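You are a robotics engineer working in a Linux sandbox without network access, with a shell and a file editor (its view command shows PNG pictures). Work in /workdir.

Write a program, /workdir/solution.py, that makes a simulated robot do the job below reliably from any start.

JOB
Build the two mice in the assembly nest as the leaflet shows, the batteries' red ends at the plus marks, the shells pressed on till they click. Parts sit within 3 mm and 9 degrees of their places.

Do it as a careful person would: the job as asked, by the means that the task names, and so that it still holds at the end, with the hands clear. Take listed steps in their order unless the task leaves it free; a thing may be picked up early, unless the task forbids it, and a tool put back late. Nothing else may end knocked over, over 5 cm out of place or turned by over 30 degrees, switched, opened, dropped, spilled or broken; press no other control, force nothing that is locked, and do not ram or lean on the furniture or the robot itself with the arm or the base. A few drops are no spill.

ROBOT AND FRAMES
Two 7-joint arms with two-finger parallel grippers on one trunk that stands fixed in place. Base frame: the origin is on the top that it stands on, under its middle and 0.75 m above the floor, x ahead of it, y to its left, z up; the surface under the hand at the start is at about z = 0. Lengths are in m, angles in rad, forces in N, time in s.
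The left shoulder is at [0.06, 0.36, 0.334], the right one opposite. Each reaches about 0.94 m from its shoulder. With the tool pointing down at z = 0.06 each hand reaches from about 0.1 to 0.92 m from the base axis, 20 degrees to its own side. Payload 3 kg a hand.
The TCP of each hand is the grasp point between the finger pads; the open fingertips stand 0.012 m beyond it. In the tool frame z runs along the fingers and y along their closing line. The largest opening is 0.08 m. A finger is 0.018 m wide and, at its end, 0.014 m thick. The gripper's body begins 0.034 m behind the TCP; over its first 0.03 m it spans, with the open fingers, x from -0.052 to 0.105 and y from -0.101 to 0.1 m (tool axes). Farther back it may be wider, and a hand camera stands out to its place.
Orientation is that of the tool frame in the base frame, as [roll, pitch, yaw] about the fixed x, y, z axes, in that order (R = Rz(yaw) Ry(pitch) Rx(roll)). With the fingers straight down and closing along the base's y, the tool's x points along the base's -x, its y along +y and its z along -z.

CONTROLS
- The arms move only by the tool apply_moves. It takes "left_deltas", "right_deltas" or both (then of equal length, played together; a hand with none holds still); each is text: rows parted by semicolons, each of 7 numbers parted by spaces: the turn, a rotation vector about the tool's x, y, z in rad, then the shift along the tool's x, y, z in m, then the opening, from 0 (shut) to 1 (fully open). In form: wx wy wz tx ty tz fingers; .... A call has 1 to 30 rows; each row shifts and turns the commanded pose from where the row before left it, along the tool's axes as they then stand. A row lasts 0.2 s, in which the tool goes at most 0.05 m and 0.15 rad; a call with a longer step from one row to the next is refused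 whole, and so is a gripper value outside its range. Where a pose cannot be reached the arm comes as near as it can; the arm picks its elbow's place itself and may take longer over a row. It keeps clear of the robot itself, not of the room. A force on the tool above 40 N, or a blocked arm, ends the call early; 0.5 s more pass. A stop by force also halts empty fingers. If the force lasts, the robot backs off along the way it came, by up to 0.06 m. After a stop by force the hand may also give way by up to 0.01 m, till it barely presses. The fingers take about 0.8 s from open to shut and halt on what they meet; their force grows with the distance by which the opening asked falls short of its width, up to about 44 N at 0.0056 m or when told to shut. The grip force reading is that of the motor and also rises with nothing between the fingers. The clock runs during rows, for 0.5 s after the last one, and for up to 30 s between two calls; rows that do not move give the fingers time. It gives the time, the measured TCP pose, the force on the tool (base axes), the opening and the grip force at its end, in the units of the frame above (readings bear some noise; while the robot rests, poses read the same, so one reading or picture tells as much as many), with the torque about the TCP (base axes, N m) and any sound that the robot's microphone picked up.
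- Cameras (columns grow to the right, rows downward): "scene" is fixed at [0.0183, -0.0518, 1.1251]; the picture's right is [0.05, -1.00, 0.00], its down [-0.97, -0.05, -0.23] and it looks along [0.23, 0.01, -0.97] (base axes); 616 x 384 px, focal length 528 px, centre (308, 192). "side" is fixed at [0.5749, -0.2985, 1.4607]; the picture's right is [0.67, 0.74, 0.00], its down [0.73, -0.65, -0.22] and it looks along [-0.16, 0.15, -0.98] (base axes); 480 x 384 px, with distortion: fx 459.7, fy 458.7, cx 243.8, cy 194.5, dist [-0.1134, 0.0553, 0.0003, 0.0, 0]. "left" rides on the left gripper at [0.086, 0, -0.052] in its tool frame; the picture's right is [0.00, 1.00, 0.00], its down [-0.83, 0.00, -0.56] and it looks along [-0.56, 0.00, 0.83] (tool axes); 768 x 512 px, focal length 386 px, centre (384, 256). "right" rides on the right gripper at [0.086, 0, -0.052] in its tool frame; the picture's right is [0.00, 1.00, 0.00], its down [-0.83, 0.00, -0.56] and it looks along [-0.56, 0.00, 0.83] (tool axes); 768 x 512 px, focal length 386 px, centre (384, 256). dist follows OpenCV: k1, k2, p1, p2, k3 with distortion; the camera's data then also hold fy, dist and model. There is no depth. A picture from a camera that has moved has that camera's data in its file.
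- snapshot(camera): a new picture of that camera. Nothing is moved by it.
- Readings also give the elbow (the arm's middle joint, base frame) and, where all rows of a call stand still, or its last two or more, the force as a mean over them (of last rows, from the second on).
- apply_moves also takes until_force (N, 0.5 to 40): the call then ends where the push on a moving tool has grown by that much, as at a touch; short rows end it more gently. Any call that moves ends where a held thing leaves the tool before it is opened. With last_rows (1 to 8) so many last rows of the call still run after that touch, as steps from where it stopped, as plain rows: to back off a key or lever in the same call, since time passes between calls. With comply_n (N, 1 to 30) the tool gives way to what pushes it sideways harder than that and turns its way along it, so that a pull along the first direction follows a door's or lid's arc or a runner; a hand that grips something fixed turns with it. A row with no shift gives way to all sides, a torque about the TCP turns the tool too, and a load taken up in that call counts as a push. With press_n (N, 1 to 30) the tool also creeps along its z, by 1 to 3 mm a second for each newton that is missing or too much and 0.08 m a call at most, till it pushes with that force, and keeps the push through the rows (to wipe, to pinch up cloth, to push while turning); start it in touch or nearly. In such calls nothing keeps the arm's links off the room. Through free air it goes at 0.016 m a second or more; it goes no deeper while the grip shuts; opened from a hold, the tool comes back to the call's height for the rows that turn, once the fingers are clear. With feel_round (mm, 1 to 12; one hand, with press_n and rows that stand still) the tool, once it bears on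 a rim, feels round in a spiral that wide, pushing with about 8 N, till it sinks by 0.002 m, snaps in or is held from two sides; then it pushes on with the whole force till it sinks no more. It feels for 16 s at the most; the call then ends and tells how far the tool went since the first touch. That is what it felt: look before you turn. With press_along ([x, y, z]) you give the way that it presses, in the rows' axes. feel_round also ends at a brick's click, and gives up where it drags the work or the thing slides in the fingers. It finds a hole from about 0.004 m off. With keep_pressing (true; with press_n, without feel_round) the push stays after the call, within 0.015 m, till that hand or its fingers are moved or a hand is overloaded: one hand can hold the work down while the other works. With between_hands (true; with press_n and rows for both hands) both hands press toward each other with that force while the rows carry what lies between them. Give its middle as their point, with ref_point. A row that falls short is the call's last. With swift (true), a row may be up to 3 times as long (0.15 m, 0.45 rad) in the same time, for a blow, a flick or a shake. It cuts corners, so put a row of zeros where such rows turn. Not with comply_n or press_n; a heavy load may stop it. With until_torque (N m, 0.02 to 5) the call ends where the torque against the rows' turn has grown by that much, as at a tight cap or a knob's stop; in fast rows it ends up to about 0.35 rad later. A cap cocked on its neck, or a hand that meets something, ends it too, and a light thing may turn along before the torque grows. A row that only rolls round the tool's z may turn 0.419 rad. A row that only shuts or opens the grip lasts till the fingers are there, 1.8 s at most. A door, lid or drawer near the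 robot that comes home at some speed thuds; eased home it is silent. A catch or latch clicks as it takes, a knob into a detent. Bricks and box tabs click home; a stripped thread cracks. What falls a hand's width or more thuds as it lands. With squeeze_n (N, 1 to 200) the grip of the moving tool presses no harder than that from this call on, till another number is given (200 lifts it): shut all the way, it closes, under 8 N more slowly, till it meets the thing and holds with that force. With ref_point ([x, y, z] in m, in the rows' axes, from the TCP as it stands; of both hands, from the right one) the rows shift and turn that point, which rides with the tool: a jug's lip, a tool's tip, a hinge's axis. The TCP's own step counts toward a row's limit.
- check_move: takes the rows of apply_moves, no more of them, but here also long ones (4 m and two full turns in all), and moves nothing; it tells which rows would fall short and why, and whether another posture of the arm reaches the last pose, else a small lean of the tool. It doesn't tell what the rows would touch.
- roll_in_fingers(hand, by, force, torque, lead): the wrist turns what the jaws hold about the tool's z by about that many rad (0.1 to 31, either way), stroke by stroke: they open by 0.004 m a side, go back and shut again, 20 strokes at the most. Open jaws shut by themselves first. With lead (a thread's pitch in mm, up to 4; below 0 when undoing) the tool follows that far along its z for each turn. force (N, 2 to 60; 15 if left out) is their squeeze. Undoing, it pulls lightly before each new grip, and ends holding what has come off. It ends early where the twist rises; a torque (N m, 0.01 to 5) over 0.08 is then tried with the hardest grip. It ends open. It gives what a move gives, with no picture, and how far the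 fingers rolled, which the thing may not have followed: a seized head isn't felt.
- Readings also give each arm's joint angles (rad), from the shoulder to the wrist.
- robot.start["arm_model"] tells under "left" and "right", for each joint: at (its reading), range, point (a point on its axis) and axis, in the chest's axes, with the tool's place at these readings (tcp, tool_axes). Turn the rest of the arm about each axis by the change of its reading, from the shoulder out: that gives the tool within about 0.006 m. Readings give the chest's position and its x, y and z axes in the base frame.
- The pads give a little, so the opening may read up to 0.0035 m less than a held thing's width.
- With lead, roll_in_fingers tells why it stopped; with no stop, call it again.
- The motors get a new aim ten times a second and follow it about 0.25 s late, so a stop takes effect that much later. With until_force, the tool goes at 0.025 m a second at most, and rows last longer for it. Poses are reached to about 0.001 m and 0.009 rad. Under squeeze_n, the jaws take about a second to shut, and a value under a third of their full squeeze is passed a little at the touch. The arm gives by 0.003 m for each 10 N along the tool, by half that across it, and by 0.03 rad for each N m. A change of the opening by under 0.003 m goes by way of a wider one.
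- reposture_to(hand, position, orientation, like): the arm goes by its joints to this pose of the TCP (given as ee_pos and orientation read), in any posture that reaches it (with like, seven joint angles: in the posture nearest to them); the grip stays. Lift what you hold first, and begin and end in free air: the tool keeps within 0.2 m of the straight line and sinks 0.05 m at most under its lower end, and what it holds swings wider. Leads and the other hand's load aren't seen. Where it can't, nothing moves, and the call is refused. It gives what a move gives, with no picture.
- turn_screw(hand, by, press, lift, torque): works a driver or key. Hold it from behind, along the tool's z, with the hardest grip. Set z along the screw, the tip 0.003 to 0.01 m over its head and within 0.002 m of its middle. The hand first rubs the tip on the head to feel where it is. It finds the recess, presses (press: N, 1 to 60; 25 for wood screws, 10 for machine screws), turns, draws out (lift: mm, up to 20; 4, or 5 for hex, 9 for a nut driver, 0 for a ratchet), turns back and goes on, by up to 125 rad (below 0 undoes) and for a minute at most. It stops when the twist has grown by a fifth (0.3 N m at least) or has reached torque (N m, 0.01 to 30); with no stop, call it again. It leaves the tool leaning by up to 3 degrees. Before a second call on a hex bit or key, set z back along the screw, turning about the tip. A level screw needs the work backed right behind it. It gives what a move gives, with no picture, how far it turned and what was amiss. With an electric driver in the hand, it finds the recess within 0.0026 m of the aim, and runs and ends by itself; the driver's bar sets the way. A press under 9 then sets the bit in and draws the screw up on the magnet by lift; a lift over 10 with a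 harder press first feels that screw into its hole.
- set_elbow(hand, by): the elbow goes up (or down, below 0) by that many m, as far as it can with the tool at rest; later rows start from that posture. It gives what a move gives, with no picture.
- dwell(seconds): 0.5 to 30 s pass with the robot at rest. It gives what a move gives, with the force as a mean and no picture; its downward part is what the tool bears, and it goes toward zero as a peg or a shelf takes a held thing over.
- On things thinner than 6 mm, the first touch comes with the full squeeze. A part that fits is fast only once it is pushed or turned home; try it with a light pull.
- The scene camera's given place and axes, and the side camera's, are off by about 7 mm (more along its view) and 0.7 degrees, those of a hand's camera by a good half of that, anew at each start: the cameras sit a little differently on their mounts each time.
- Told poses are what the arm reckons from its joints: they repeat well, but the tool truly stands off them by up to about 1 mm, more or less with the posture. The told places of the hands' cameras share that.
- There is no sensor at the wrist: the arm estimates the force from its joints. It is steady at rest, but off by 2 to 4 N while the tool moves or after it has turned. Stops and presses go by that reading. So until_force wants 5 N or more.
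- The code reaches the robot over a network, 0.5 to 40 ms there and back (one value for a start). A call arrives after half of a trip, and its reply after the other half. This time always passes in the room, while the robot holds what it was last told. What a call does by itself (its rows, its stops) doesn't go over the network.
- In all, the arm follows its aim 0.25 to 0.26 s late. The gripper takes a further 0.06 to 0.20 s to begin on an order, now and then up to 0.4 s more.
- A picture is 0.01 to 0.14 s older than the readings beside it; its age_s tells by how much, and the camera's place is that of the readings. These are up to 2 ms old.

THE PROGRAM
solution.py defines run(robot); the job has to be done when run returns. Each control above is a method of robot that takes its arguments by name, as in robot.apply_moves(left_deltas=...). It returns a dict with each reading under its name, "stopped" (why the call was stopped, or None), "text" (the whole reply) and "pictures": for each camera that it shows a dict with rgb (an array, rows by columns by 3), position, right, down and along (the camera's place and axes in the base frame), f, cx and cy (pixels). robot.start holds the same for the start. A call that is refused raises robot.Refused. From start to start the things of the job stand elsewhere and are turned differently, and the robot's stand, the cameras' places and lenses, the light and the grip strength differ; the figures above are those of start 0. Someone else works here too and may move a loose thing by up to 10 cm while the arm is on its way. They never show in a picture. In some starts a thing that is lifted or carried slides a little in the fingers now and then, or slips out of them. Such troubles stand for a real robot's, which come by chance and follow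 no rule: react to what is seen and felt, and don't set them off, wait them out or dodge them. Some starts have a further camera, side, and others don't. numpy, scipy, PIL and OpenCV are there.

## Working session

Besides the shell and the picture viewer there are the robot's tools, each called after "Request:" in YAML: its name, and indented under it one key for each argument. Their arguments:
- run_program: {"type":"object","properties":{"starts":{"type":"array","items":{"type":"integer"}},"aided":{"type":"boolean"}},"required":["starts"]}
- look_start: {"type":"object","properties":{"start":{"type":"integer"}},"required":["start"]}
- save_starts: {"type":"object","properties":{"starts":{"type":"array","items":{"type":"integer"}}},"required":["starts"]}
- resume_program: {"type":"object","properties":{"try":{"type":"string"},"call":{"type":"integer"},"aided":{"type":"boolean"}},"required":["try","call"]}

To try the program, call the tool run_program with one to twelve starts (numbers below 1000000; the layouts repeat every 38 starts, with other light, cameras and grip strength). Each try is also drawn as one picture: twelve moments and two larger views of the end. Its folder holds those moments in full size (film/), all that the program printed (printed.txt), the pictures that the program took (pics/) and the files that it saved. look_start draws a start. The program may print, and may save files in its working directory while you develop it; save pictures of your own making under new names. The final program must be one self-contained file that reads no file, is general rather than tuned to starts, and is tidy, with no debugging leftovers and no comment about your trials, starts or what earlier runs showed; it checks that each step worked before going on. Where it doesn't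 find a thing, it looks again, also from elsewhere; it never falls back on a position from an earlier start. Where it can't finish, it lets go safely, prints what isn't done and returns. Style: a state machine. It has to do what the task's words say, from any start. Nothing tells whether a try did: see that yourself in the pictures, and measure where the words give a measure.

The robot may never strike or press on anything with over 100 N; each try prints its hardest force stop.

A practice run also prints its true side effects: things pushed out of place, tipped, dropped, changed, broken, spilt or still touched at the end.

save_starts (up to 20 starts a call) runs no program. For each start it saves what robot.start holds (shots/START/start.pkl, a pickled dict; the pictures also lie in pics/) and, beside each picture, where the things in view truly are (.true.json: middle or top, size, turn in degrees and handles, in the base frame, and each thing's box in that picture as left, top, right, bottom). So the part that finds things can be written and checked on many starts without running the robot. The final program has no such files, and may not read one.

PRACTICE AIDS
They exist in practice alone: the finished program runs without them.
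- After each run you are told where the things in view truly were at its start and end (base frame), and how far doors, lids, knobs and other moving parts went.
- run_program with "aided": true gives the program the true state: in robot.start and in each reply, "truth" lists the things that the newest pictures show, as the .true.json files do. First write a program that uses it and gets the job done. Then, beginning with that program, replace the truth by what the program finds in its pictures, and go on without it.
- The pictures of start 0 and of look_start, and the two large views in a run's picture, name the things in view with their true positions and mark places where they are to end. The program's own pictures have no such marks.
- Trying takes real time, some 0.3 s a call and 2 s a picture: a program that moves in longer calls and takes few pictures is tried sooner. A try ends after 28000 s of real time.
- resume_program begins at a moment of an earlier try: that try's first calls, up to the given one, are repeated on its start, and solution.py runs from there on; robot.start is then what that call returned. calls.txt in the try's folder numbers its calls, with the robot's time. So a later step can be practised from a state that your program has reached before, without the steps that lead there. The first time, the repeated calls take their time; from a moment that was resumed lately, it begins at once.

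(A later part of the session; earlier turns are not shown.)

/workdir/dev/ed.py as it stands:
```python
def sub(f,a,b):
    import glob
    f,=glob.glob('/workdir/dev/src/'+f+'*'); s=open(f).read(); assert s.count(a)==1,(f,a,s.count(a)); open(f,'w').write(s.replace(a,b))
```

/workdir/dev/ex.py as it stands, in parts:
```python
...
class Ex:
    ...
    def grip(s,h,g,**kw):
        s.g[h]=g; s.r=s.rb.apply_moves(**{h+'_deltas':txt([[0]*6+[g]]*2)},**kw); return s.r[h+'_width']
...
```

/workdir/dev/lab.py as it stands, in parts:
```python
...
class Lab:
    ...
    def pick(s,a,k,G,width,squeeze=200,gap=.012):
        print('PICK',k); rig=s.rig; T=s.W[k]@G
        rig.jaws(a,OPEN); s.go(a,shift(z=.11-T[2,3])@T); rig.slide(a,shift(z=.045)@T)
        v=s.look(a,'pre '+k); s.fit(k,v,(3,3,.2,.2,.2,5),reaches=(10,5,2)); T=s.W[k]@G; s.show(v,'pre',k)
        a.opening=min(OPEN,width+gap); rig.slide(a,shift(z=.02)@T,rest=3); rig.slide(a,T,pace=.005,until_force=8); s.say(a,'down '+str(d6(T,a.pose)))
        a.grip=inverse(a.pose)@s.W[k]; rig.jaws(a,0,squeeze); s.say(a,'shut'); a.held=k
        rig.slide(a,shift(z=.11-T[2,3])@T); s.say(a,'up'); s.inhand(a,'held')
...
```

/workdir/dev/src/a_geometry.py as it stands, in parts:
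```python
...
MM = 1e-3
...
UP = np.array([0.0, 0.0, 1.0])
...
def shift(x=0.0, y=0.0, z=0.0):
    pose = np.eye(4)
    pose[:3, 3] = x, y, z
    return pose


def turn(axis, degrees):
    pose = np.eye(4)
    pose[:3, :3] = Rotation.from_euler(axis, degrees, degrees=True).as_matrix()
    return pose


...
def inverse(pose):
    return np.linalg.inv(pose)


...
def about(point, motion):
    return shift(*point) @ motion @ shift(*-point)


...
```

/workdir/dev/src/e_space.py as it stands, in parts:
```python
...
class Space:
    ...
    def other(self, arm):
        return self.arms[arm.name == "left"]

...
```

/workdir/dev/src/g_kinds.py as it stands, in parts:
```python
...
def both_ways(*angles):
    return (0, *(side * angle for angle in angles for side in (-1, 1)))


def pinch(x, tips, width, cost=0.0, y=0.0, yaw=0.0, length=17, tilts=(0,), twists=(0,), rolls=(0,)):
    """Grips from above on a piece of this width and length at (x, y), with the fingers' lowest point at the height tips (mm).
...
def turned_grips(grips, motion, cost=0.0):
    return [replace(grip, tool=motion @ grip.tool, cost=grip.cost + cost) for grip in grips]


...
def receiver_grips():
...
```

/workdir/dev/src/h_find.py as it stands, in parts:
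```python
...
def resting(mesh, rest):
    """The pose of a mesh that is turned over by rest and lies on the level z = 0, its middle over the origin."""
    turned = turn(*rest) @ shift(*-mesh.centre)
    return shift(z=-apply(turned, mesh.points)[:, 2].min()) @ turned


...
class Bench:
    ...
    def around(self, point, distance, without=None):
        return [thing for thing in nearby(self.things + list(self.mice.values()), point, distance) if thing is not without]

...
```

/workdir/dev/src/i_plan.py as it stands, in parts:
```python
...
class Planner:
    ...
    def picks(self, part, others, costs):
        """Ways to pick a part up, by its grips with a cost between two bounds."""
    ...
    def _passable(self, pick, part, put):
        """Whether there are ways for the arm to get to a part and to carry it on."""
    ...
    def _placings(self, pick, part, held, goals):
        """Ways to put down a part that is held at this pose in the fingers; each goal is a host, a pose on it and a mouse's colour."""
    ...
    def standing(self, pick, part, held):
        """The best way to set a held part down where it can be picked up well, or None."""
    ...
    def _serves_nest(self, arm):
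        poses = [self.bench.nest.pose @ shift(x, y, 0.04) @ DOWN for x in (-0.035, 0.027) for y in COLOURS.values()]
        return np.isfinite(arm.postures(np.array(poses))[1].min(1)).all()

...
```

```bash
cd /workdir/dev; cat src/g_kinds.py; cat src/e_space.py; cat src/f_rig.py
```

```text
# ---------------------------------------------------------------- kinds of things, their grips and their seats

SURE = 0.1      # grips that cost less are the ones to seat a part from


@dataclass(eq=False)
class Grip:
    tool: np.ndarray        # the tool's pose in the part's frame
    skew: np.ndarray        # the part of that by which the pads stand askew; the shutting fingers may turn it away
    width: float            # the part's width between the pads, square and askew
    span: float
    cost: float             # 0 for the surest grip

    @property
    def held(self):
        """The part's pose in the tool's frame, once it lies square between the pads."""
        return self.skew @ inverse(self.tool)


def both_ways(*angles):
    return (0, *(side * angle for angle in angles for side in (-1, 1)))


def pinch(x, tips, width, cost=0.0, y=0.0, yaw=0.0, length=17, tilts=(0,), twists=(0,), rolls=(0,)):
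    """Grips from above on a piece of this width and length at (x, y), with the fingers' lowest point at the height tips (mm).

    The hand stands either way round; it is tilted about its closing line, twisted about the vertical and rolled sideways.
    """
    grips = []
    for way, tilt, twist, roll in itertools.product((0, 180), tilts, twists, rolls):
        square = turn("z", yaw) @ turn("y", tilt) @ turn("z", way) @ DOWN
        if square[2, 0] < -0.7:     # the camera would hang lower than the fingers
            continue
        edge = apply(square, np.c_[PAD_EDGE[:, 0], np.zeros(len(PAD_EDGE)), PAD_EDGE[:, 1]])
        spot = np.average(edge, axis=0, weights=np.exp(-edge[:, 2] / 3))
        lift = tips - edge[:, 2].min() + (width / 2 + 12) * np.sin(abs(roll) * DEG)
        square = shift(*np.array([x - spot[0], y - spot[1], lift]) * MM) @ square
        tool = about(np.array([x, y, tips + 3]) * MM, turn("z", yaw + twist) @ turn("x", roll) @ turn("z", -yaw)) @ square
        span = (width + length * np.sin(abs(twist) * DEG)) / np.cos(twist * DEG) + 6 * np.sin(abs(roll) * DEG)
        extra = 0.3 * bool(tilt) + abs(tilt) / 40 + bool(twist) + abs(twist) / 20 + abs(roll) / 8
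        grips.append(Grip(tool, inverse(square) @ tool, width * MM, span * MM, cost + extra))
    return grips


def turned_grips(grips, motion, cost=0.0):
    return [replace(grip, tool=motion @ grip.tool, cost=grip.cost + cost) for grip in grips]


TILTS = both_ways(14, 24, 32, 42, 50)


def base_grips():
    grips = pinch(-5, 1.2, 57.4, tilts=TILTS) + pinch(8, 1.2, 57.1, 0.4) + pinch(-18, 1.2, 57.5, 0.6, tilts=TILTS)
    return grips + pinch(-35, 9.5, 18.4, 2, tilts=TILTS) + pinch(-35, 9.5, 10.9, 2, yaw=90, tilts=TILTS)


def board_grips():
    grips = pinch(7.95, 9.8, 14.6, length=10, tilts=both_ways(12, 25, 38), twists=both_ways(20))
    grips += pinch(7.95, 7.8, 14.6, rolls=(-13, 13), tilts=both_ways(20))
    grips += pinch(-12, 1.9, 9.9, 2.5, length=10.8, tilts=TILTS)
    return grips + pinch(7.95, 5.5, 10, 1, yaw=90) + pinch(7.95, 9.8, 10, 1.2, yaw=90, length=14.6, tilts=TILTS, twists=both_ways(20))


def wheel_grips():
    grips = pinch(0, 3.6, 6.8)
    for (tilt, tips), side in itertools.product(((15, 4.9), (30, 5.7), (45, 5.9)), (-1, 1)):
        grips += turned_grips(pinch(0, tips, 6.8), turn("y", side * tilt), tilt / 40)
    for tilt in (-70, -55, -35, 35, 55, 70):
        grips += turned_grips(pinch(0, -3, 21.4, yaw=90), turn("x", tilt), 2)
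    return grips


def battery_grips():
    grips = pinch(0, -2.2, 10, yaw=90) + pinch(0, -3.4, 10, 0.2, yaw=90, tilts=TILTS, twists=both_ways(20, 40))
    grips += pinch(0, -3.4, 43.7, 1.5, length=4, tilts=TILTS) + pinch(0, -0.8, 43.7, 1.8, length=4, tilts=TILTS)
    for side in (-1, 1):
        leaning = side * np.array([33, 51])
        grips += pinch(side * 6, -3.6, 43.7, 2.5, length=4, tilts=leaning, twists=both_ways(15))
        grips += pinch(0, -3.4, 10, 1.5, y=side * 12, yaw=90, tilts=TILTS, twists=both_ways(25, 40))
        grips += pinch(0, -3.6, 10, 2, y=side * 17, yaw=90, tilts=leaning, twists=both_ways(10, 20))
        grips += pinch(0, -3.6, 10, 2.5, y=side * 20, yaw=90, tilts=leaning)
    return grips


def receiver_grips():
    grips = pinch(0, 9.5, 15.6, length=7.5, tilts=TILTS, twists=both_ways(20))
    grips += pinch(0, 11, 7.5, 0.8, yaw=90, length=15.6, tilts=TILTS, twists=both_ways(25))
    for side, (axis, width, yaw) in itertools.product((-90, 90), (("y", 15.6, 0), ("x", 7.5, 90))):
        lying = about(14.8 * MM * UP, turn(axis, side))
        grips += turned_grips(pinch(0, 12, width, yaw=yaw, tilts=both_ways(25)), lying, 1)
        raising = turned_grips(pinch(0, 12, width, yaw=yaw, tilts=(-50, -46, 46, 50)), shift(z=3.5 * MM) @ lying)
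        grips += [replace(grip, cost=SURE / 2) for grip in raising if lean(grip.tool) > 90 * DEG]
    return grips


def shell_grips(end, near):
    grips = pinch(end * near, 1.5, 57.3, tilts=TILTS, rolls=both_ways(7)) + pinch(end * 19, 1.5, 56.6, 1, tilts=TILTS)
    grips += pinch(end * near, 9.2, 57.3, 1.2, tilts=TILTS) + pinch(end * 13, 1.5, 57.3, 1, tilts=TILTS, twists=(-15, 15), length=8)
    over = about(np.array([end * near, 0, 3.5]) * MM, turn("y", end * 164))
    return grips + turned_grips(pinch(end * near, -3, 57.3, tilts=both_ways(20, 36, 42, 55)), over, 1)


@functools.cache
def fingertip_poses():
    """The tool in all its slants, with its shut fingertips just above the origin."""
    slants = np.array([grip.tool for grip in pinch(0, 2, 0, tilts=both_ways(12, 20, 25, 29, 33, 42, 50), rolls=both_ways(8, 16, 24))])
    slants = slants[clearance(apply(slants, HAND_BALLS[:, :3]), HAND_BALLS[:, 3], [TABLE]) > 3 * MM]
    return np.concatenate([turn("z", yaw) @ slants for yaw in range(0, 180, 10)])


FLAT = ("y", 0)
TOPPLES = [(axis, side * angle) for axis, angle in (("x", 12), ("y", 25), ("y", 50)) for side in (-1, 1)]  # let go at such a slant, a part falls flat
EITHER_WAY = (shift(), turn("z", 180))


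@dataclass(eq=False)
class Kind:
    name: str
    mesh: Mesh
    count: int = 1
    yaws: range = range(0, 360, 15)         # the headings to try when looking for it
    seeds: int = 4                          # how many likely places to try
    least: float = 0.6                      # the least score at which it is worth a closer look
    plain: float = 1.0                      # the score that it should reach from close by
    rests: tuple = (FLAT,)                  # the turns that give its ways of lying
    falls: tuple = ()                       # further ways of lying after a fall
    perches: bool = False                   # it may well lie aslant on other things
    round: bool = False                     # a turn about its y makes no difference
    grips: tuple = ()
    seat: np.ndarray = None                 # its place in the mouse (a base's: in its half of the nest)
    twins: tuple = (shift(),)               # turns that make no difference there
    hover: float = 0.015                    # how far above its seat it is lined up
    drop: float = 0.0                       # how far above its seat the fingers must stop
    squeeze: float = 200
    clicks: bool = False
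    wary: float = 0.25                      # how much better it must fit after a slide in the fingers for that to be believed

    def rest_at(self, pose):
        """The way of lying that is nearest to a pose."""
        return max(self.rests + self.falls, key=lambda rest: max(turn(*rest)[2, :3] @ (pose @ twin)[2, :3] for twin in self.twins))


NEST = Kind("nest", nest_mesh(), yaws=range(-20, 21, 5), seeds=2)
LEAFLET = Kind("leaflet", leaflet_mesh())
HOLDER = Kind("holder", holder_mesh(), 2, range(-90, 90, 8))
CRADLE = shift(z=0.0258)    # a wheel's place in a holder

BOARD = Kind("circuit board", board_mesh(), 2, plain=0.9, perches=True, grips=board_grips(), seat=shift(0.0192, 0, 0.0105), squeeze=25)
WHEEL = Kind("wheel", wheel_mesh(), 2, range(0, 360, 30), plain=0.9, falls=(("x", 55),), round=True, grips=wheel_grips(),
             seat=shift(0.02715, 0, 0.0251), twins=EITHER_WAY, squeeze=25, wary=4)
BATTERY = Kind("battery", battery_mesh(), 2, plain=1.15, perches=True, round=True, grips=battery_grips(),
               seat=shift(-0.016, 0, 0.0132), hover=0.02, drop=0.0053, squeeze=25, wary=1)
RECEIVER = Kind("receiver", receiver_mesh(), 2, range(0, 360, 20), 7, 0.9, 1.1, (FLAT, ("y", 90)), (("x", 90),),
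                grips=receiver_grips(), seat=shift(-0.035, 0, 0.008), twins=EITHER_WAY, hover=0.013, wary=4)

COLOURS = {"white": 0.055, "blue": -0.055}      # each mouse's half of the nest
BASES = {colour: Kind(f"{colour} base", base_mesh(colour), grips=base_grips(), seat=shift(y=y, z=0.0198), hover=0.022)
         for colour, y in COLOURS.items()}
SHELLS, COVERS = ({colour: Kind(f"{colour} {name}", shell_mesh(colour, end), plain=1.05, falls=(("y", end * 164),),
                                grips=shell_grips(end, near), seat=shift(z=0.0068), hover=0.035, clicks=True) for colour in COLOURS}
                  for name, end, near in (("button shell", 1, 11.5), ("battery cover", -1, 9.5)))

# The leaflet's steps, each with the kind of part for either mouse.
STEPS = [BASES, *(dict.fromkeys(COLOURS, kind) for kind in (BOARD, WHEEL, BATTERY, RECEIVER)), SHELLS, COVERS]

# Things are looked for in this order, so that the plainer ones are blanked out for the rest.
SEARCH_ORDER = [[NEST], [LEAFLET], [HOLDER], [BOARD], [*BASES.values(), *SHELLS.values(), *COVERS.values()],
                [WHEEL], [BATTERY], [RECEIVER]]


def upright(kind, pose, up):
    """A pose with a round part turned about its axle so that its z points as far up as it can."""
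    return pose @ turn("y", np.arctan2(pose[:3, 0] @ up, pose[:3, 2] @ up) / DEG) if kind.round else pose
# ---------------------------------------------------------------- free space and ways through it

BENCH_DEPTH = 0.715     # the wall stands this far ahead
HEADROOM = 0.06         # all that lies on the bench, and the finished mice, stay below this
MARGIN = 0.025          # the room that a travelling arm keeps, where it can
SHY_OF_OTHER, SHY_OF_SELF = 0.022, 0.011    # the robot stops an arm this far from the other one, and from itself

SLAB = Mesh(box(0, 0, 4000, 4000, -2000, 0, "table"))
TABLE = Thing(SLAB, shift())


def clearance(points, radii, things, margin=MARGIN):
    """The least distance of each set of balls from the things, if it is under the margin."""
    room = np.full(points.shape[:-1], np.inf)
    for thing in things:
        local = apply(inverse(thing.pose), points)
        near = np.maximum(thing.mesh.low - local, local - thing.mesh.high).max(-1) - radii < margin
        if near.any():
            spots = local[near]
            outside = np.min([(spots @ planes[:, :3].T + planes[:, 3]).max(-1) for planes in thing.mesh.hulls], axis=0)
            room[near] = np.minimum(room[near], outside)
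    return np.minimum((room - radii).min(-1), margin)


def ball_gap(centres, radii, other_centres, other_radii):
    squares = (dot(centres, centres)[..., None] + dot(other_centres, other_centres)[..., None, :]
               - 2 * centres @ np.swapaxes(other_centres, -1, -2))
    return (np.sqrt(np.abs(squares)) - radii[:, None] - other_radii).min((-1, -2))


def corners(mesh):
    return np.array(list(itertools.product(*zip(mesh.low, mesh.high))))


class Space:
    """The walls, the post and whatever else stands tall, and ways for an arm between them."""

    def __init__(self, arms):
        self.arms = arms
        self.side_wall = Thing(SLAB, shift(y=-0.6) @ turn("x", -90))
        self.berths = [Thing(berth_mesh(), shift(*arm.shoulder[:2])) for arm in arms]
        self.stands = [Thing(post_mesh(), shift())] + [Thing(plinth_mesh(), shift(*arm.shoulder[:2])) for arm in arms]
        self.fixed = [Thing(SLAB, shift(x=BENCH_DEPTH) @ turn("y", -90)), self.side_wall] + self.stands
        self.tall = [Thing(Mesh(box(600, 0, 300, 3000, 0, 270, "paper")), shift())]
        self.random = np.random.default_rng(1)

    def lay_out(self, nest, leaflet):
        """The bench ends to the right of this station, and another station begins to its left."""
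        y = nest.pose[1, 3]
        self.side_wall.pose[1, 3] = y - 0.68
        self.tall = [leaflet, Thing(Mesh(box(800, 500, 1000, 1000, 0, 270, "paper")), shift(y=y + 0.6))]

    def other(self, arm):
        return self.arms[arm.name == "left"]

    def body_room(self, arm, joints, things, beside):
        """The room round an arm's links and hand, with the other arm at the joint angles beside."""
        other = self.other(arm)
        balls, radii, links = arm.balls(joints).astype(np.float32), arm.radii.astype(np.float32), arm.ball_links
        outer, far, root = links > 1, links > 3, links <= 1
        return np.minimum.reduce([
            clearance(balls[..., outer, :], radii[outer], self.fixed + self.tall + things),
            clearance(balls[..., far, :], radii[far], self.berths),
            ball_gap(balls, radii, other.balls(beside).astype(np.float32), other.radii.astype(np.float32)) - SHY_OF_OTHER,
            ball_gap(balls[..., far, :], radii[far], balls[..., root, :], radii[root]) - SHY_OF_SELF])

    def travel_room(self, arm, joints, beside):
        """The room round an arm, its fingers and its load, which all keep above the things on the bench."""
        points = corners(fingers_mesh(round(arm.width / MM)))
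        if arm.load:
            points = np.vstack([points, apply(arm.grip, corners(arm.load.mesh))])
        points, floor = apply(arm.tool(joints), points), [Thing(SLAB, shift(z=HEADROOM - 0.01))]
        return np.minimum.reduce([self.body_room(arm, joints, floor, beside), clearance(points, 0, floor),
                                  clearance(points, 0.01, self.fixed + self.tall + self.berths)])

    def _rate(self, arm, ways, beside):
        """The cost of ways in joint space, and by how much each falls short of the room that it should keep."""
        path = np.maximum(1 - np.abs(np.linspace(0, 3, 55)[:, None] - np.arange(4)), 0) @ ways
        room = self.travel_room(arm, path, beside)
        gone = np.cumsum(np.linalg.norm(np.diff(path, axis=1, prepend=path[:, :1]) * JOINT_WEIGHTS, axis=-1), axis=1)
        wanted = np.minimum(room[:, :1] + 0.03 * gone, room[:, -1:] + 0.03 * (gone[:, -1:] - gone))
        short = np.maximum(np.minimum(wanted, 0.7 * MARGIN) - 0.003 - room, 0).sum(1)
        places = arm.tool(path)[..., :3, 3]
        straying = 4 * np.linalg.norm(np.diff(places, axis=1), axis=-1).sum(1) + 10 * places[..., 2].max(1)
        return gone[:, -1] + bool(arm.load) * straying + 30 * short + 100 * (short > 0), short

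    def route(self, arm, goal, beside):
        """The corners of a clear way in joint space to the goal, or None. A load is carried low and level."""
        straight = np.linspace(arm.joints, goal, 4)
        ups, heights = np.hsplit(np.linspace(*arm.tool(straight[[0, 3]])[:, 2], 4)[1:3], [3])
        ways, trials, clear = straight[None], np.tile(straight, (4 * bool(arm.load), 1, 1)), 0
        for attempt in range(24):
            if arm.load:
                lifts = np.linspace(0.005, 0.03 + 0.0005 * attempt ** 2, len(trials))[:, None]
                trials[:, 1:3] = arm.levelled(trials[:, 1:3], heights[:, 0] + lifts, unit(ups))
            ways = np.concatenate([ways, trials])
            costs, short = self._rate(arm, ways, beside)
            costs[0] -= 0.2 * (attempt == 0)
            ways, clear = ways[np.argsort(costs)[:5]], clear + (short[costs.argmin()] == 0)
            if clear > (3 if arm.load and attempt else 0):
                break
            trials = self.random.choice(ways, 40)
            trials[:, 1:3] = arm.within_limits(trials[:, 1:3] + (0.15, 0.4, 0.07, 0.7)[attempt % 4] * self.random.normal(size=(40, 2, 7)))
        if not clear:
            return None
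        return straight[-1:] if np.array_equal(ways[0], straight) else ways[0, 1:]
# ---------------------------------------------------------------- the robot's controls

class Setback(Exception):
    """Something didn't go as planned."""


class Rig:
    """The robot, with its readings kept in the arms."""

    def __init__(self, robot):
        self.robot = robot
        start = robot.start
        chest = shift(*start["chest position"])
        chest[:3, :3] = np.transpose(start["chest axes"])
        self.arms = [Arm(name, start["arm_model"][name], chest) for name in ("left", "right")]
        self.space = Space(self.arms)
        self.sounds = []
        self.read(start)
        for arm in self.arms:
            arm.aim = arm.pose
            arm.mount = inverse(arm.pose) @ camera_pose(start["pictures"][arm.name])

    def read(self, reply):
        for arm in self.arms:
            arm.before, arm.pose = arm.pose, shift(*reply[arm.name + "_ee_pos"])
            arm.pose[:3, :3] = Rotation.from_euler("xyz", reply[arm.name + "_orientation"]).as_matrix()
            arm.joints = np.array(reply[arm.name + "_joint angles"])
            arm.width, arm.force = reply[arm.name + "_width"], np.array(reply[arm.name + "_force"])
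        self.stop = reply.get("stopped")
        self.sounds += [reply["heard"]] if reply.get("heard") else []
        return not self.stop

    def play(self, arm, way, **options):
        """Aim at these poses, one a row; true if nothing stopped the arm."""
        for first in range(0, len(way), 30):
            poses = [arm.aim] + way[first:first + 30]
            steps = [step_of(inverse(a) @ b) for a, b in zip(poses, poses[1:])]
            rows = [" ".join(f"{value:.7f}" for value in (*step[3:], *step[:3], arm.opening / OPEN)) for step in steps]
            if not self.read(self.robot.apply_moves(**{arm.name + "_deltas": "; ".join(rows)}, **options)):
                on_line = "on the row's line" in self.stop
                arm.aim = nearest_on(poses, arm.pose) if on_line else arm.pose
                return False
            arm.aim = arm.pose if "press_n" in options else poses[-1]
            distance, angle = gap(arm.aim, arm.pose)
            if distance > 0.015 or angle > 5 * DEG:
                self.stop, arm.aim = "it fell short", arm.pose
                return False
        return True

    def slide(self, arm, *poses, pace=0.02, rest=2, **options):
        """Go straight through these poses, at a pace in m a row."""
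        way = []
        for here, pose in zip((arm.aim, *poses), poses):
            whole = step_of(inverse(here) @ pose)
            count = int(max(np.linalg.norm(whole[:3]) / pace, np.linalg.norm(whole[3:]) / 0.12)) + 1
            way += [here @ pose_of(whole * (k + 1) / count) for k in range(count)]
        return self.play(arm, way + way[-1:] * rest, **options)

    def move(self, arm, pose, **options):
        """A straight move that nothing should stop."""
        if not self.slide(arm, pose, **options):
            raise Setback(f"the {arm.name} arm was stopped: {self.stop}")

    def jaws(self, arm, opening, squeeze=200):
        arm.opening = float(np.clip(opening, 0, OPEN))
        if abs(arm.width - arm.opening) > 0.001:
            self.play(arm, [arm.aim] * 3, squeeze_n=squeeze)

    def swing(self, arm, joints, pose=None):
        """Go by the joints to a posture, along a clear way and in hops too short to stray from it."""
        way = self.space.route(arm, joints, self.space.other(arm).joints)
        if way is None:
            raise Setback(f"the {arm.name} arm has no clear way")
        hops = []
        for here, corner in zip([arm.joints, *way], way):
            count = int(np.abs((corner - here) * JOINT_WEIGHTS).max() / 0.7) + 1
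            hops += list(np.linspace(here, corner, count + 1)[1:])
        for hop in hops:
            aim = pose if pose is not None and hop is hops[-1] else arm.tool(hop)
            angles = Rotation.from_matrix(aim[:3, :3]).as_euler("xyz")
            try:
                arrived = self.read(self.robot.reposture_to(hand=arm.name, position=aim[:3, 3].tolist(),
                                                            orientation=angles.tolist(), like=hop.tolist()))
                arm.aim = aim if arrived else arm.pose
            except self.robot.Refused:      # rows may go nearer to the other arm
                arrived = self.slide(arm, *arm.tool(np.linspace(arm.joints, hop, 8)[1:-1]), aim, pace=0.03)
            if not arrived:
                raise Setback(f"the {arm.name} arm was stopped: {self.stop}")
            if arm.load and arm.width < 0.002:
                raise Setback(f"the {arm.load.kind.name} has left the fingers")

    def ways_to(self, arm, poses, costs):
        """The cost, joint angles and pose of the free postures that reach any of the poses, best first."""
        joints, strain = arm.postures(np.array(poses))
        which, kind = np.nonzero(np.isfinite(strain))
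        joints = joints[which, kind]
        room = self.space.travel_room(arm, joints, self.space.other(arm).rest)
        cost = (strain + np.reshape(costs, (-1, 1)))[which, kind] + 40 * (MARGIN - room) + 0.15 * np.abs(joints - arm.joints) @ JOINT_WEIGHTS
        return [(cost[k], joints[k], poses[which[k]]) for k in np.argsort(cost) if room[k] > 0.003]

    def park(self, arm):
        if np.abs(arm.joints - arm.rest).max() > 0.2:
            self.swing(arm, arm.rest)

    def picture(self, arm):
        picture = self.robot.snapshot(camera=arm.name)["pictures"][arm.name]
        rgb = picture["rgb"].astype(np.float32)
        if arm.tint is None:
            arm.tint = unit(np.median(rgb[200:].reshape(-1, 3), axis=0)) * 3 ** 0.5
        rgb /= (arm.tint * np.median(rgb[200::4, ::4])).astype(np.float32)
        return rgb, (picture["f"], picture["cx"], picture["cy"])

    def look(self, arm):
        rgb, lens = self.picture(arm)
        if not arm.sighted:
            self.sight(arm, rgb, lens)
        return View(rgb, lens, arm.pose @ arm.mount, [(fingers_mesh(round(arm.width / MM, 1)), arm.pose)])

    @staticmethod
    def sight(arm, rgb, lens):
        """Correct the camera's place on the hand from where it sees the open fingers."""
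        views, mesh, slack = [View(rgb, lens, DOWN @ arm.mount, [])], fingers_mesh(round(arm.width / MM)), (4, 4, 4, 0.4, 0.4, 0.4)
        fits = []
        for offset in sorted(itertools.product((0, -0.006, 0.006), repeat=3), key=np.linalg.norm):
            seed = DOWN @ arm.mount @ shift(*offset) @ inverse(arm.mount)
            fits.append(fit(mesh, seed, views, [], slack, (24, 8, 3), home=DOWN))
            if sum(score > 0.5 for _, score in fits) == 2:
                break
        pose, score = fit(mesh, max(fits, key=lambda found: found[1])[0], views, [], slack, (3, 2, 2), home=DOWN)
        if score > 0.45:
            arm.mount, arm.sighted = inverse(pose) @ DOWN @ arm.mount, True


def camera_pose(picture):
    pose = shift(*picture["position"])
    pose[:3, :3] = Rotation.from_matrix(np.transpose([picture[key] for key in ("right", "down", "along")])).as_matrix()
    return pose


def nearest_on(way, pose):
    """The pose along a way that lies nearest to a given one."""
    along = [a @ pose_of(share * step_of(inverse(a) @ b)) for a, b in zip(way, way[1:]) for share in np.linspace(0, 1, 21)]
    return min(along, key=lambda other: np.linalg.norm(other[:3, 3] - pose[:3, 3]))
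```

```bash
cd /workdir/dev; cat t_plan.py; cat off.py; cat both.sh; cat src/h_find.py
```

```text
"""dry run of the planner on found layouts"""
from off import *
def gi(p,kind): return kind.grips.index(p.grip)
def dry(n):
    rig,b=found(n); P=Planner(rig.space,b); out=[]; cases=[]; t0=time.time()
    for a in rig.arms: a.joints=a.rest
    def move(part,colours,depth=0):
        for _ in range(7):
            o=P.burden(part)
            if o: out.append('burden'); move(o,(),depth+1); continue
            pick=P.fetch(part,colours)
            if not pick:
                o=P.remedy(part,colours) if depth<2 else None
                if isinstance(o,Reach): out.append('SHOVE %s %s gap%.0f tilt%.0f c%.1f'%(part.kind.name,(o.push[:2,3]*1e3).round(),o.gap*1e3,180-lean(o.pose)/DEG,o.cost)); part.pose=o.push@part.pose; continue
                if not o: raise Setback('STUCK %s at %s'%(part.kind.name,part.centre.round(3)))
                out.append('blocker'); move(o,(),depth+1); continue
            a=pick.arm; a.load=part; a.grip=pick.grip.held; d=P.destination(pick,colours); a.load=None
            cases.append((n,a.name,pick.joints,d.joints,a.grip,part.kind.name,pick.grip.width,d.colour,pick.cost))
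            nm=''.join(w[:3] for w in part.kind.name.split())
            if pick.grip.cost>2.4 or pick.cost>11 or os.environ.get('V'): out.append('%s%s:%s g%.1f c%.1f'%('' if d.colour else '~',nm,a.name[0],pick.grip.cost,pick.cost))
            part.pose=d.place if d.host is None else d.host.pose@d.place
            if d.colour:
                b.things.remove(part); b.built.append(part); P.spoilt.clear()
                if d.colour in b.mice: m=b.mice[d.colour]; m.mesh=m.mesh.joined(part.mesh,d.place)
                else: b.mice[d.colour]=part
                return d.colour
            P.spoilt[part.kind]+=3
            if not colours: return
        raise Setback('LOOP '+part.kind.name)
    try:
        for p in [p for p in b.parts if lies_over(p,b.nest) and p.kind not in BASES.values()]: out.append('nest'); move(p,())
        for step in STEPS:
            pend=list(COLOURS)
            while pend:
                C=[(p,[c for c in pend if step[c] is p.kind]) for p in b.of(*[step[c] for c in pend])]
                C=[(f.cost if (f:=P.fetch(p,c)) else 99,p,c) for p,c in C]; _,p,c=min(C,key=lambda t:t[0])
                pend.remove(move(p,c))
    except Setback as e: out.append(str(e))
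    os.makedirs('/workdir/cases',exist_ok=True); pickle.dump(cases,open(f'/workdir/cases/{n}.pkl','wb'))
    print(n,'%.0fs'%(time.time()-t0),' '.join(out),flush=True)
if __name__=='__main__':
    for n in map(int,sys.argv[1:]): dry(n)
"""offline access to surveys"""
import mods,pickle,os,cv2,time,sys,numpy as np
S=mods.load_src(os.environ.get('UPTO','z')); globals().update({k:v for k,v in S.__dict__.items() if not k.startswith('__')})
from common import tile,label,load,survey,save
from dbg import d6,draw,TN,bind
bind(S)
np.set_printoptions(suppress=True,linewidth=200,precision=2)
class Replay:
    Refused=KeyError
    def __init__(s,n): s.start,s.log=survey(n); s.k=0
    def snapshot(s,camera): s.k+=1; return s.log[s.k-1]
NOM=np.eye(4); NOM[:3,:3]=Rotation.from_matrix(np.array([[0,-.828,-.5607],[1,0,0],[0,-.5607,.828]])).as_matrix(); NOM[:3,3]=[.086,0,-.052]
def truths(n):
    st,log=survey(n); T={}
    for r in [st]+log:
        for t in r['truth']:
            if 'centre' in t: T[(t['name'],tuple(t['centre']))]=t
    return list(T.values())
def prep(n):
    rb=Replay(n); rig=Rig(rb); V=[]
    for a in rig.arms: a.mount=NOM
    for r in rb.log:
        (k,p),=r['pictures'].items(); a=rig.arms[k=='right']; a.pose=camera_pose(p)@inverse(NOM); a.width=.08
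        was=a.sighted; V.append(rig.look(a))
        if not a.sighted: print('CAL failed',n,k)
    return rig,V
KD={k.name:k for tier in SEARCH_ORDER for k in tier}
def found(n):
    rig=Rig(Replay(n)); b=Bench(rig.space); b.things=[Thing(KD[k].mesh,p,KD[k],s) for k,p,s in pickle.load(open(f'/workdir/survey/found{n}.pkl','rb'))]
    rig.space.lay_out(b.nest,b.of(LEAFLET)[0]); return rig,b
#!/bin/bash
# usage: both.sh script args... : runs halves in parallel
export OMP_NUM_THREADS=1 OPENBLAS_NUM_THREADS=1; s=$1; shift; A=("$@"); h=$(( (${#A[@]}+1)/2 ))
python $s "${A[@]:0:$h}" > /tmp/a.txt 2>&1 & python $s "${A[@]:$h}" > /tmp/b.txt 2>&1; wait; cat /tmp/a.txt /tmp/b.txt
# ---------------------------------------------------------------- finding things

@functools.cache
def pattern(mesh, rest):
    """Spots that a mesh shows from above, as (paint, weight, spots): the most telling paint first, a ring round it last."""
    lying = resting(mesh, rest)
    points = apply(lying, mesh.points)
    low, high = points.min(0), points.max(0)
    step = np.sqrt(np.prod((high - low)[:2])) / 30
    rim = min(2 * MM + 0.25 * high[2], 0.015)
    grid = np.stack(np.meshgrid(*(np.arange(a - rim - 3 * step, b + rim + 3 * step, step) for a, b in zip(low, high[:2]))), -1)
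    above = View(None, (1e4, 0.5, 0.5), shift(z=10) @ turn("x", 180), [])
    pixels = above.project(level(grid.reshape(-1, 2), 0))
    depth, _, paint, owner = above.cast(pixels, [(mesh, lying)])
    inside = (owner == 0) & (paint > 0)
    away = ndimage.distance_transform_edt(~inside.reshape(grid.shape[:2])).ravel() * step
    spots = apply(above.pose, above.rays(pixels) * np.where(inside, depth, 10 - min(high[2] / 2, 0.01))[:, None])
    paints, counts = np.unique(paint[inside], return_counts=True)
    shares = np.sqrt(counts) / np.sqrt(counts).sum()
    telling = counts * np.linalg.norm(tone(PAINT_COLOURS[paints]) - tone(PAINT_COLOURS[0]), axis=1) ** 2
    groups = [(paints[k], shares[k], inside & (paint == paints[k])) for k in np.argsort(-telling)]
    groups.append((groups[0][0], -0.6, (away > rim) & (away < rim + 2 * step)))
    random = np.random.default_rng(0)
    return [(paint, weight, apply(inverse(lying), random.permutation(spots[chosen])[:int(50 * abs(weight)) + 2]))
            for paint, weight, chosen in groups]


def resting(mesh, rest):
    """The pose of a mesh that is turned over by rest and lies on the level z = 0, its middle over the origin."""
    turned = turn(*rest) @ shift(*-mesh.centre)
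    return shift(z=-apply(turned, mesh.points)[:, 2].min()) @ turned


def likeness(view, mesh, pose, rest=FLAT):
    """How well the colours in a view fit a mesh at a pose."""
    means = [sample(view.evidence(paint), view.project(apply(pose, spots))).mean() for paint, _, spots in pattern(mesh, rest)]
    return weigh(means, mesh, rest)


def weigh(means, mesh, rest):
    """One score from the evidence for each part of a pattern; without its most telling paint it is nothing."""
    return np.minimum(2 * means[0], 1) * sum(mean * np.float32(weight) for mean, (_, weight, _) in zip(means, pattern(mesh, rest)))


class Search:
    """A search for things in a few views, in which some known things are blanked out."""

    def __init__(self, views, blanked, supports):
        self.views = [(view, view.covered(view.fingers + scene_of(blanked))) for view in views]
        self.others, self.supports = blanked + supports, supports

    def _plan(self, paint, origin, cell, shape):
        """The evidence for a paint on a level grid; near views count most."""
        total, weight = np.full(shape, 1e-7, np.float32), np.full(shape, 1e-6, np.float32)
        x, y = (origin[k] + cell * np.arange(shape[k], dtype=np.float32) for k in (0, 1))
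        for view, covered in self.views:
            local = inverse(view.pose)[:3] @ np.array([(0, cell, 0, 0), (cell, 0, 0, 0), (*origin, 1)]).T
            lens = np.array([(view.focal, 0, view.middle[0]), (0, view.focal, view.middle[1]), (0, 0, 1)])
            free, evidence = (cv2.warpPerspective(image, lens @ local, shape[::-1], flags=cv2.INTER_LINEAR | cv2.WARP_INVERSE_MAP)
                              for image in ((~covered).astype(np.float32), view.evidence(paint)))
            ahead = local[2, 0] * np.arange(shape[1]) + local[2, 1] * np.arange(shape[0])[:, None] + local[2, 2] > 0
            place = view.pose[:3, 3].tolist()
            worth = (free > 0.99) * ahead * (0.1 / ((x[:, None] - place[0]) ** 2 + (y - place[1]) ** 2 + place[2] ** 2)) ** 5
            total, weight = total + worth * evidence, weight + worth
        return (total / weight).astype(np.float32)

    def _seeds(self, kind, rest, area, count):
        """Poses within an area (two corners) at which the colours suggest a kind of thing, best first."""
        mesh, lying = kind.mesh, resting(kind.mesh, rest)
        size = np.ptp(apply(lying, mesh.points), axis=0)[:2].min()
        cell = np.clip(size / 14, 2 * MM, 6 * MM)
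        low, border = np.array(area[0]), int((mesh.radius + 0.03) / cell)
        rows, columns = ((area[1] - low) / cell).astype(int) + 1
        shape = rows + 2 * border, columns + 2 * border
        plan = functools.cache(lambda paint, z: self._plan(paint, (*(low - border * cell), z * 2 * cell), cell, shape))

        def mean(paint, spots):
            cells = (spots / (cell, cell, 2 * cell)).round().astype(int) + (border, border, 0)
            return sum(plan(paint, z)[i:i + rows, j:j + columns] for i, j, z in cells) / len(cells)

        turned = [turn("z", yaw) @ lying for yaw in kind.yaws]
        scores = np.array([weigh([mean(paint, apply(pose, spots)) for paint, _, spots in pattern(mesh, rest)], mesh, rest)
                           for pose in turned])
        seeds, reach, least = [], int(0.7 * size / cell) + 1, max(0.12, 0.45 * scores.max())
        for _ in range(count):
            _, i, j = np.unravel_index(scores.argmax(), scores.shape)
            if scores[:, i, j].max() < least:
                break
            window = scores[:, max(i - reach, 0):i + reach + 1, max(j - reach, 0):j + reach + 1]
            enough = 0.75 * window.max()
            while window.max() > enough:
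                which, k, m = np.unravel_index(window.argmax(), window.shape)
                seeds.append(shift(*(low + cell * np.array([max(i - reach, 0) + k, max(j - reach, 0) + m]))) @ turned[which])
                window[np.cos((np.array(kind.yaws) - kind.yaws[which]) * DEG) > 0.6] = 0
            window[:] = 0
        return seeds

    def _clearest(self, mesh, rest, pose):
        """The close views that show all of a thing, or else the nearest that does, or else those that show most of it."""
        spots = apply(pose, np.vstack([spots for _, weight, spots in pattern(mesh, rest) if weight > 0]))
        shares, distances = {}, {view: np.linalg.norm(view.pose[:3, 3] - spots.mean(0)) for view, _ in self.views}
        for view, covered in self.views:
            pixels = view.project(spots)
            column, row = pixels[view.inside(pixels)].astype(int).T
            shares[view] = (~covered[row, column]).sum() / len(spots)
        whole = sorted((view for view in shares if shares[view] > 0.9), key=distances.get)
        most = [view for view in sorted(shares, key=shares.get, reverse=True)[:2] if shares[view] > 0.15]
        return [view for view in whole if distances[view] < 0.25] or whole[:1] or most

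    def settle(self, kind, pose):
        """The thing that the views show at about this pose."""
        mesh, centre = kind.mesh, apply(pose, kind.mesh.centre)
        rest = kind.rest_at(pose)
        others, views = nearby(self.others, centre, mesh.radius), self._clearest(mesh, rest, pose)
        if not views:
            return Thing(mesh, pose, kind)
        toward = views[0].pose[:3, 3] - centre
        reach = int(np.clip((0.003 + mesh.radius / 8) * views[0].focal / np.linalg.norm(toward), 5, 18))

        def attempt(seed, rise, tilt):
            found, score = fit(mesh, seed, views, scene_of(others), (8, 8, rise, tilt, tilt, 10), (reach, 4, 2))
            return Thing(mesh, upright(kind, found, UP), kind, score + max(likeness(view, mesh, found, rest) for view in views))

        best = attempt(pose, 0.35, 0.4) if rest is FLAT else attempt(pose, 1, 5)
        if self.supports and not (kind is WHEEL and rest is FLAT) and clearance(centre[None], mesh.radius, others) < 0:
            ways = range(0, 360, 60) if 0.3 < best.score < 1.25 else ()
            for seed in [best.pose] + [about(centre, turn("z", way) @ turn("y", 18) @ turn("z", -way)) @ pose for way in ways]:
                leaning = attempt(shift(*toward * 0.005 / toward[2]) @ seed, 6, 8)
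                best = leaning if leaning.score > best.score + 0.03 else best
        return best

    def candidates(self, kind, rests, area):
        """Things of a kind that may lie in an area, each with its score."""
        for rest in rests:
            for pose in self._seeds(kind, rest, area, kind.seeds):
                yield self.settle(kind, shift(z=height_of(self.supports, apply(pose, kind.mesh.centre))) @ pose)


def overlap(a, b):
    """Whether the middle of either thing lies over the other."""
    def over(one, other):
        spot = apply(inverse(other.pose), np.r_[one.centre[:2], other.centre[2]])
        return (np.abs(spot - other.mesh.centre) < (other.mesh.high - other.mesh.low) / 2 + 2 * MM).all()
    return over(a, b) or over(b, a)


def coincides(thing, others):
    return any(np.linalg.norm(thing.centre - other.centre) < thing.mesh.radius / 2 for other in others)


def lies_over(upper, lower):
    outlines = [cv2.convexHull((thing.points[:, :2] / MM).astype(np.float32)) for thing in (upper, lower)]
    return cv2.intersectConvexConvex(*outlines)[0] > 3


def scene_of(things):
    return [(thing.mesh, thing.pose) for thing in things]


def nearby(things, point, distance):
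    return [thing for thing in things if np.linalg.norm(thing.centre - point) < thing.mesh.radius + distance + 0.03]


def height_of(things, point):
    """How high the things reach at a point."""
    above = View(None, (1e4, 0.5, 0.5), shift(*point[:2], 1) @ turn("x", 180), [])
    depth = above.cast(np.array([(0.0, 0.0), (40, 40), (-40, -40)]), scene_of(things))[0]
    return max(1 - np.median(depth), 0)


class Bench:
    """What is known to lie on the bench."""

    def __init__(self, space):
        self.space = space
        self.things = []
        self.mice = {}              # by colour: the base in the nest, with all that is built on it
        self.built = []             # the parts that are in the mice
        self.ghosts = []            # things that a closer look didn't bear out
        self.upset = set()          # kinds that have fallen or been moved, and may lie anyhow

    def of(self, *kinds):
        return [thing for thing in self.things if thing.kind in kinds]

    @property
    def nest(self):
        return self.of(NEST)[0]

    @property
    def parts(self):
        return [thing for thing in self.things if thing.kind.grips]

    def around(self, point, distance, without=None):
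        return [thing for thing in nearby(self.things + list(self.mice.values()), point, distance) if thing is not without]

    def missing(self):
        wanted = Counter({kind: kind.count for tier in SEARCH_ORDER for kind in tier})
        return wanted - Counter(thing.kind for thing in self.things + self.built)

    def area(self, kind):
        """The corners of the area where a kind of thing may lie."""
        if kind is NEST:
            return np.array([(0.05, -0.6), (0.5, 0.5)])
        x, y = self.nest.pose[:2, 3]
        if kind is LEAFLET:
            return np.array([(x + 0.19, y - 0.1), (x + 0.3, y + 0.11)])
        return np.array([(-0.06, y - 0.62), (0.71, y + 0.6)] if kind in self.upset else [(-0.02, y - 0.54), (0.68, y + 0.495)])

    def scan(self, views, stale=(), window=(-np.inf, np.inf)):
        """Look within a window (two corners) for all that is missing, and afresh for the stale things; gives what was found."""
        self.things = [thing for thing in self.things if thing not in stale]
        known = len(self.things)
        for tier in SEARCH_ORDER:
            wanted, found = self.missing(), []
            for kind in tier:
                if wanted[kind] and (kind is NEST or self.of(NEST)):
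                    hints = [thing.pose for thing in stale if thing.kind is kind]
                    found += self._candidates(kind, views, np.clip(self.area(kind), *window), hints)
            taken = [thing for thing in self.built if thing.kind in tier]
            for thing in sorted((thing for thing in found if not coincides(thing, taken)), key=lambda thing: -thing.score):
                if thing.score > thing.kind.least and wanted[thing.kind] > 0 and not any(overlap(thing, other) for other in self.of(*tier)):
                    self.things.append(thing)
                    wanted[thing.kind] -= 1
        return self.things[known:]

    def _candidates(self, kind, views, area, hints):
        mice = list(self.mice.values())
        supports = self.of(NEST, HOLDER) + mice if kind.perches or kind is WHEEL or kind in self.upset else []
        if kind not in self.upset:
            supports = [thing for thing in supports if thing not in mice]
        search = Search(views, [thing for thing in self.space.stands + self.things + mice if thing not in supports], supports)
        guesses = [holder.pose @ CRADLE for holder in self.of(HOLDER)] if kind is WHEEL else []
        rests = () if kind in (WHEEL, LEAFLET) else kind.rests
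        if kind is LEAFLET:     # its print hides its colour, so its whole area is tried
            guesses = [shift(*spot) for spot in itertools.product(*map(np.arange, *area, (0.025, 0.025)))]
        if kind in self.upset:
            guesses += [mouse.pose @ kind.seat for mouse in mice if kind not in BASES.values()]
            rests = kind.rests + kind.falls
        found = [search.settle(kind, pose) for pose in guesses] + list(search.candidates(kind, rests, area))
        ghosts = [ghost for ghost in self.ghosts if ghost.kind is kind]
        found = [search.settle(kind, pose) for pose in hints] + [thing for thing in found if not coincides(thing, ghosts)]
        if kind is RECEIVER:    # the cap of a lying one looks like a standing one, and its plug much like the table
            lying = [thing for thing in found if kind.rest_at(thing.pose) is not FLAT and thing.score > kind.least]
            return [thing for thing in found
                    if thing in lying or not any(overlap(thing, other) and other.score > thing.score - 0.38 for other in lying)]
        return found
```

```bash
cd /workdir/dev; cp -r src src_bak4; cat > e1.py <<'EOF'
from ed import sub
sub('g_','''    for side, (axis, width, yaw) in itertools.product((-90, 90), (("y", 15.6, 0), ("x", 7.5, 90))):''','''    for width, yaw in ((15.6, 0), (7.5, 90)):
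        grips += turned_grips(pinch(0, 12.4, width, yaw=yaw, tilts=both_ways(20, 32, 42)), about(14.8 * MM * UP, turn("y", 180)), 1)
    for side, (axis, width, yaw) in itertools.product((-90, 90), (("y", 15.6, 0), ("x", 7.5, 90))):''')
sub('g_','''TOPPLES = [(axis, side * angle) for axis, angle in (("x", 12), ("y", 25), ("y", 50)) for side in (-1, 1)]  # let go at such a slant, a part falls flat
''','''TOPPLES = tuple(((axis, side * angle), FLAT) for axis, angle in (("x", 12), ("y", 25), ("y", 50)) for side in (-1, 1))
''')
sub('g_','''    perches: bool = False  ''','''    topples: tuple = TOPPLES                # slants at which it may be let go, each with the way that it then lies
    perches: bool = False  ''')
sub('g_','''0.9, 1.1, (FLAT, ("y", 90)), (("x", 90),),
                grips=receiver_grips(), seat''','''0.9, 1.1, (FLAT, ("y", 90)), (("x", 90), ("y", 180)),
                ((("x", 12), FLAT), (("y", 120), ("y", 90)), (("x", 115), ("x", 90))),
                grips=receiver_grips(), seat''')
sub('i_','''    push: np.ndarray = None     # the motion that follows, if the part is pushed
''','''    push: np.ndarray = None     # the motion that follows, if the part is pushed
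    later: float = 0.0          # the cost of the further detours that the part will need from that place
''')
sub('i_','''                put = put or self.standing(pick, part, pick.grip.held)
                if put and self._passable(pick, part, put):
                    return replace(pick, cost=total)
''','''                put = put or self.standing(pick, part, pick.grip.held)
                if put and put.later:
                    bisect.insort(options, (total + put.later, pick, replace(put, later=0)), key=lambda option: option[0])
                elif put and self._passable(pick, part, put):
                    return replace(pick, cost=total)
''')
sub('i_','''        for rest in (*kind.rests, *TOPPLES, *kind.falls):
            lying = resting(part.mesh, rest)
            for spot in spots:
                goals = [(None, shift(*spot) @ turn("z", yaw) @ lying @ twin, None)
                         for yaw in range(0, 360, 45) for twin in kind.twins[:1 if rest is FLAT else 2]]
                for reach in self._placings(pick, part, held, goals)[:3]:
                    after = replace(part, pose=reach.place @ inverse(lying) @ resting(part.mesh, FLAT) if rest in TOPPLES else reach.place)
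                    anew = self.picks(after, self.bench.around(after.centre, 0.2, part), (0, SURE))
                    if any(self._serves_nest(other.arm) for other in anew):
                        return reach
                    fallback = fallback or reach
''','''        for slant, rest in (*zip(kind.rests, kind.rests), *kind.topples, *zip(kind.falls, kind.falls)):
            lying = resting(part.mesh, slant)
            for spot in spots:
                goals = [(None, shift(*spot) @ turn("z", yaw) @ lying @ twin, None)
                         for yaw in range(0, 360, 45) for twin in kind.twins[:1 if slant is FLAT else 2]]
                for reach in self._placings(pick, part, held, goals)[:3]:
                    if rest in kind.falls:
                        return replace(reach, later=DETOUR * (2 + kind.falls.index(rest)))
                    after = replace(part, pose=reach.place @ inverse(lying) @ resting(part.mesh, rest))
                    anew = self.picks(after, self.bench.around(after.centre, 0.2, part), (0, SURE))
                    if any(self._serves_nest(other.arm) for other in anew):
                        return reach
                    fallback = fallback or replace(reach, later=DETOUR)
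''')
EOF
python e1.py; head -30 src/a_geometry.py; grep -n "def wheel_mesh" -A14 src/b_models.py; grep -n "def receiver_mesh" -A8 src/b_models.py; grep -n "def holder_mesh" -A10 src/b_models.py;  grep -n "def shell_mesh" -A18 src/b_models.py
```

```text
import copy
import functools
import itertools
from collections import Counter
from dataclasses import dataclass, replace
from enum import Enum, auto

import cv2
import numpy as np
from scipy import ndimage
from scipy.spatial import ConvexHull
from scipy.spatial.transform import Rotation

MM = 1e-3
DEG = np.pi / 180
UP = np.array([0.0, 0.0, 1.0])


# ---------------------------------------------------------------- poses (4 x 4 matrices)

def shift(x=0.0, y=0.0, z=0.0):
    pose = np.eye(4)
    pose[:3, 3] = x, y, z
    return pose


def turn(axis, degrees):
    pose = np.eye(4)
    pose[:3, :3] = Rotation.from_euler(axis, degrees, degrees=True).as_matrix()
    return pose
48:def wheel_mesh():
49-    solids = lathe(0, 0, [(9, -3.4), (10.7, -2.3), (10.7, 2.3), (9, 3.4)], "tyre", 24)
50-    for ends in ((-8.55, -3.4), (3.4, 8.55)):
51-        solids += lathe(0, 0, [(1.6, z) for z in ends], "cream", 10)
52-    return Mesh(moved(solids, turn("x", 90)))
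53-
54-
55-def battery_mesh():
56-    """Its red end points along -y."""
57-    profile = [(4.7, -21.85), (5.12, -21.1), (5.12, 9.3), (5.12, 20.7), (4.7, 21.4), (1.7, 21.4), (1.7, 22.4)]
58-    return Mesh(moved(lathe(0, 0, profile, ["plate", "cell", "red", "plate", "plate", "plate"], 20), turn("x", 90)))
59-
60-
61-def receiver_mesh():
62-    def ring(inset, z):
61:def receiver_mesh():
62-    def ring(inset, z):
63-        x, y = 3.76 - inset, 7.8 - inset
64-        half = np.array([(x, 0.7 - y), (x, y - 0.7), (x - 0.7, y), (0.7 - x, y)])
65-        return level(np.vstack([half, -half]), z)
66-    cap = loft([ring(0.5, 11.4), ring(0, 12), ring(0, 17.6), ring(0.5, 18.2)], "black")
67-    return Mesh(cap + box(0, 0, 4.4, 11.9, 0, 11.4, "steel"))
68-
69-
106:def holder_mesh():
107-    return Mesh(box(0, 0, 80, 170, 0, 11.8, "slate") + fork(0, 5.3, 11.8, 24.1, "hole") + fork(0, -5.3, 11.8, 24.1, "hole"))
108-
109-
110-def leaflet_mesh():
111-    """A card that leans away from the robot, on a prop."""
112-    top = level(oblong(38, 0, 1, 420), 265)
113-    return Mesh(loft([level(oblong(-96, 0, 1, 420), 0), top], "paper")
114-                + loft([level(oblong(1, 0, 191, 420), 0), top + (1.5, 0, 0)], "table"))
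115-
116-
70:def shell_mesh(paint, end):
71-    """The button shell (end 1) or the battery cover (end -1), drawn about the middle of the whole mouse."""
72-    def height(x, y):
73-        u = x / LENGTH
74-        out = (abs(u) ** 3 + np.abs(y / BREADTH / (1 - TAPER * u)) ** 3) ** (1 / 3)
75-        return 7 + (23.4 - 2.35 * u - 4.9 * u * u) * np.maximum(1 - out ** 2.29, 0) ** 0.369
76-
77-    def half_width(x):
78-        return BREADTH * (1 - TAPER * x / LENGTH) * (1 - abs(x / LENGTH) ** 3) ** (1 / 3)
79-
80-    def flank(x, slot):
81-        """One side of a cross-section, from the rim up to a slot of this half width."""
82-        y = slot + (half_width(x) - slot) * np.array([1, 1, 0.993, 0.972, 0.935, 0.88, 0.8, 0.69, 0.55, 0.38, 0.2, 0])
83-        return np.c_[np.full(len(y), x), y, np.r_[0, 7, height(x, y[2:])]]
84-
85-    def wall(sections):
86-        rings = [np.vstack([section, section[::-1] * (0.97, 0.945, 0.947)]) for section in sections]
87-        return loft([(rings[0] + rings[0][::-1]) / 2] + rings, paint, capped=False)
88-
```

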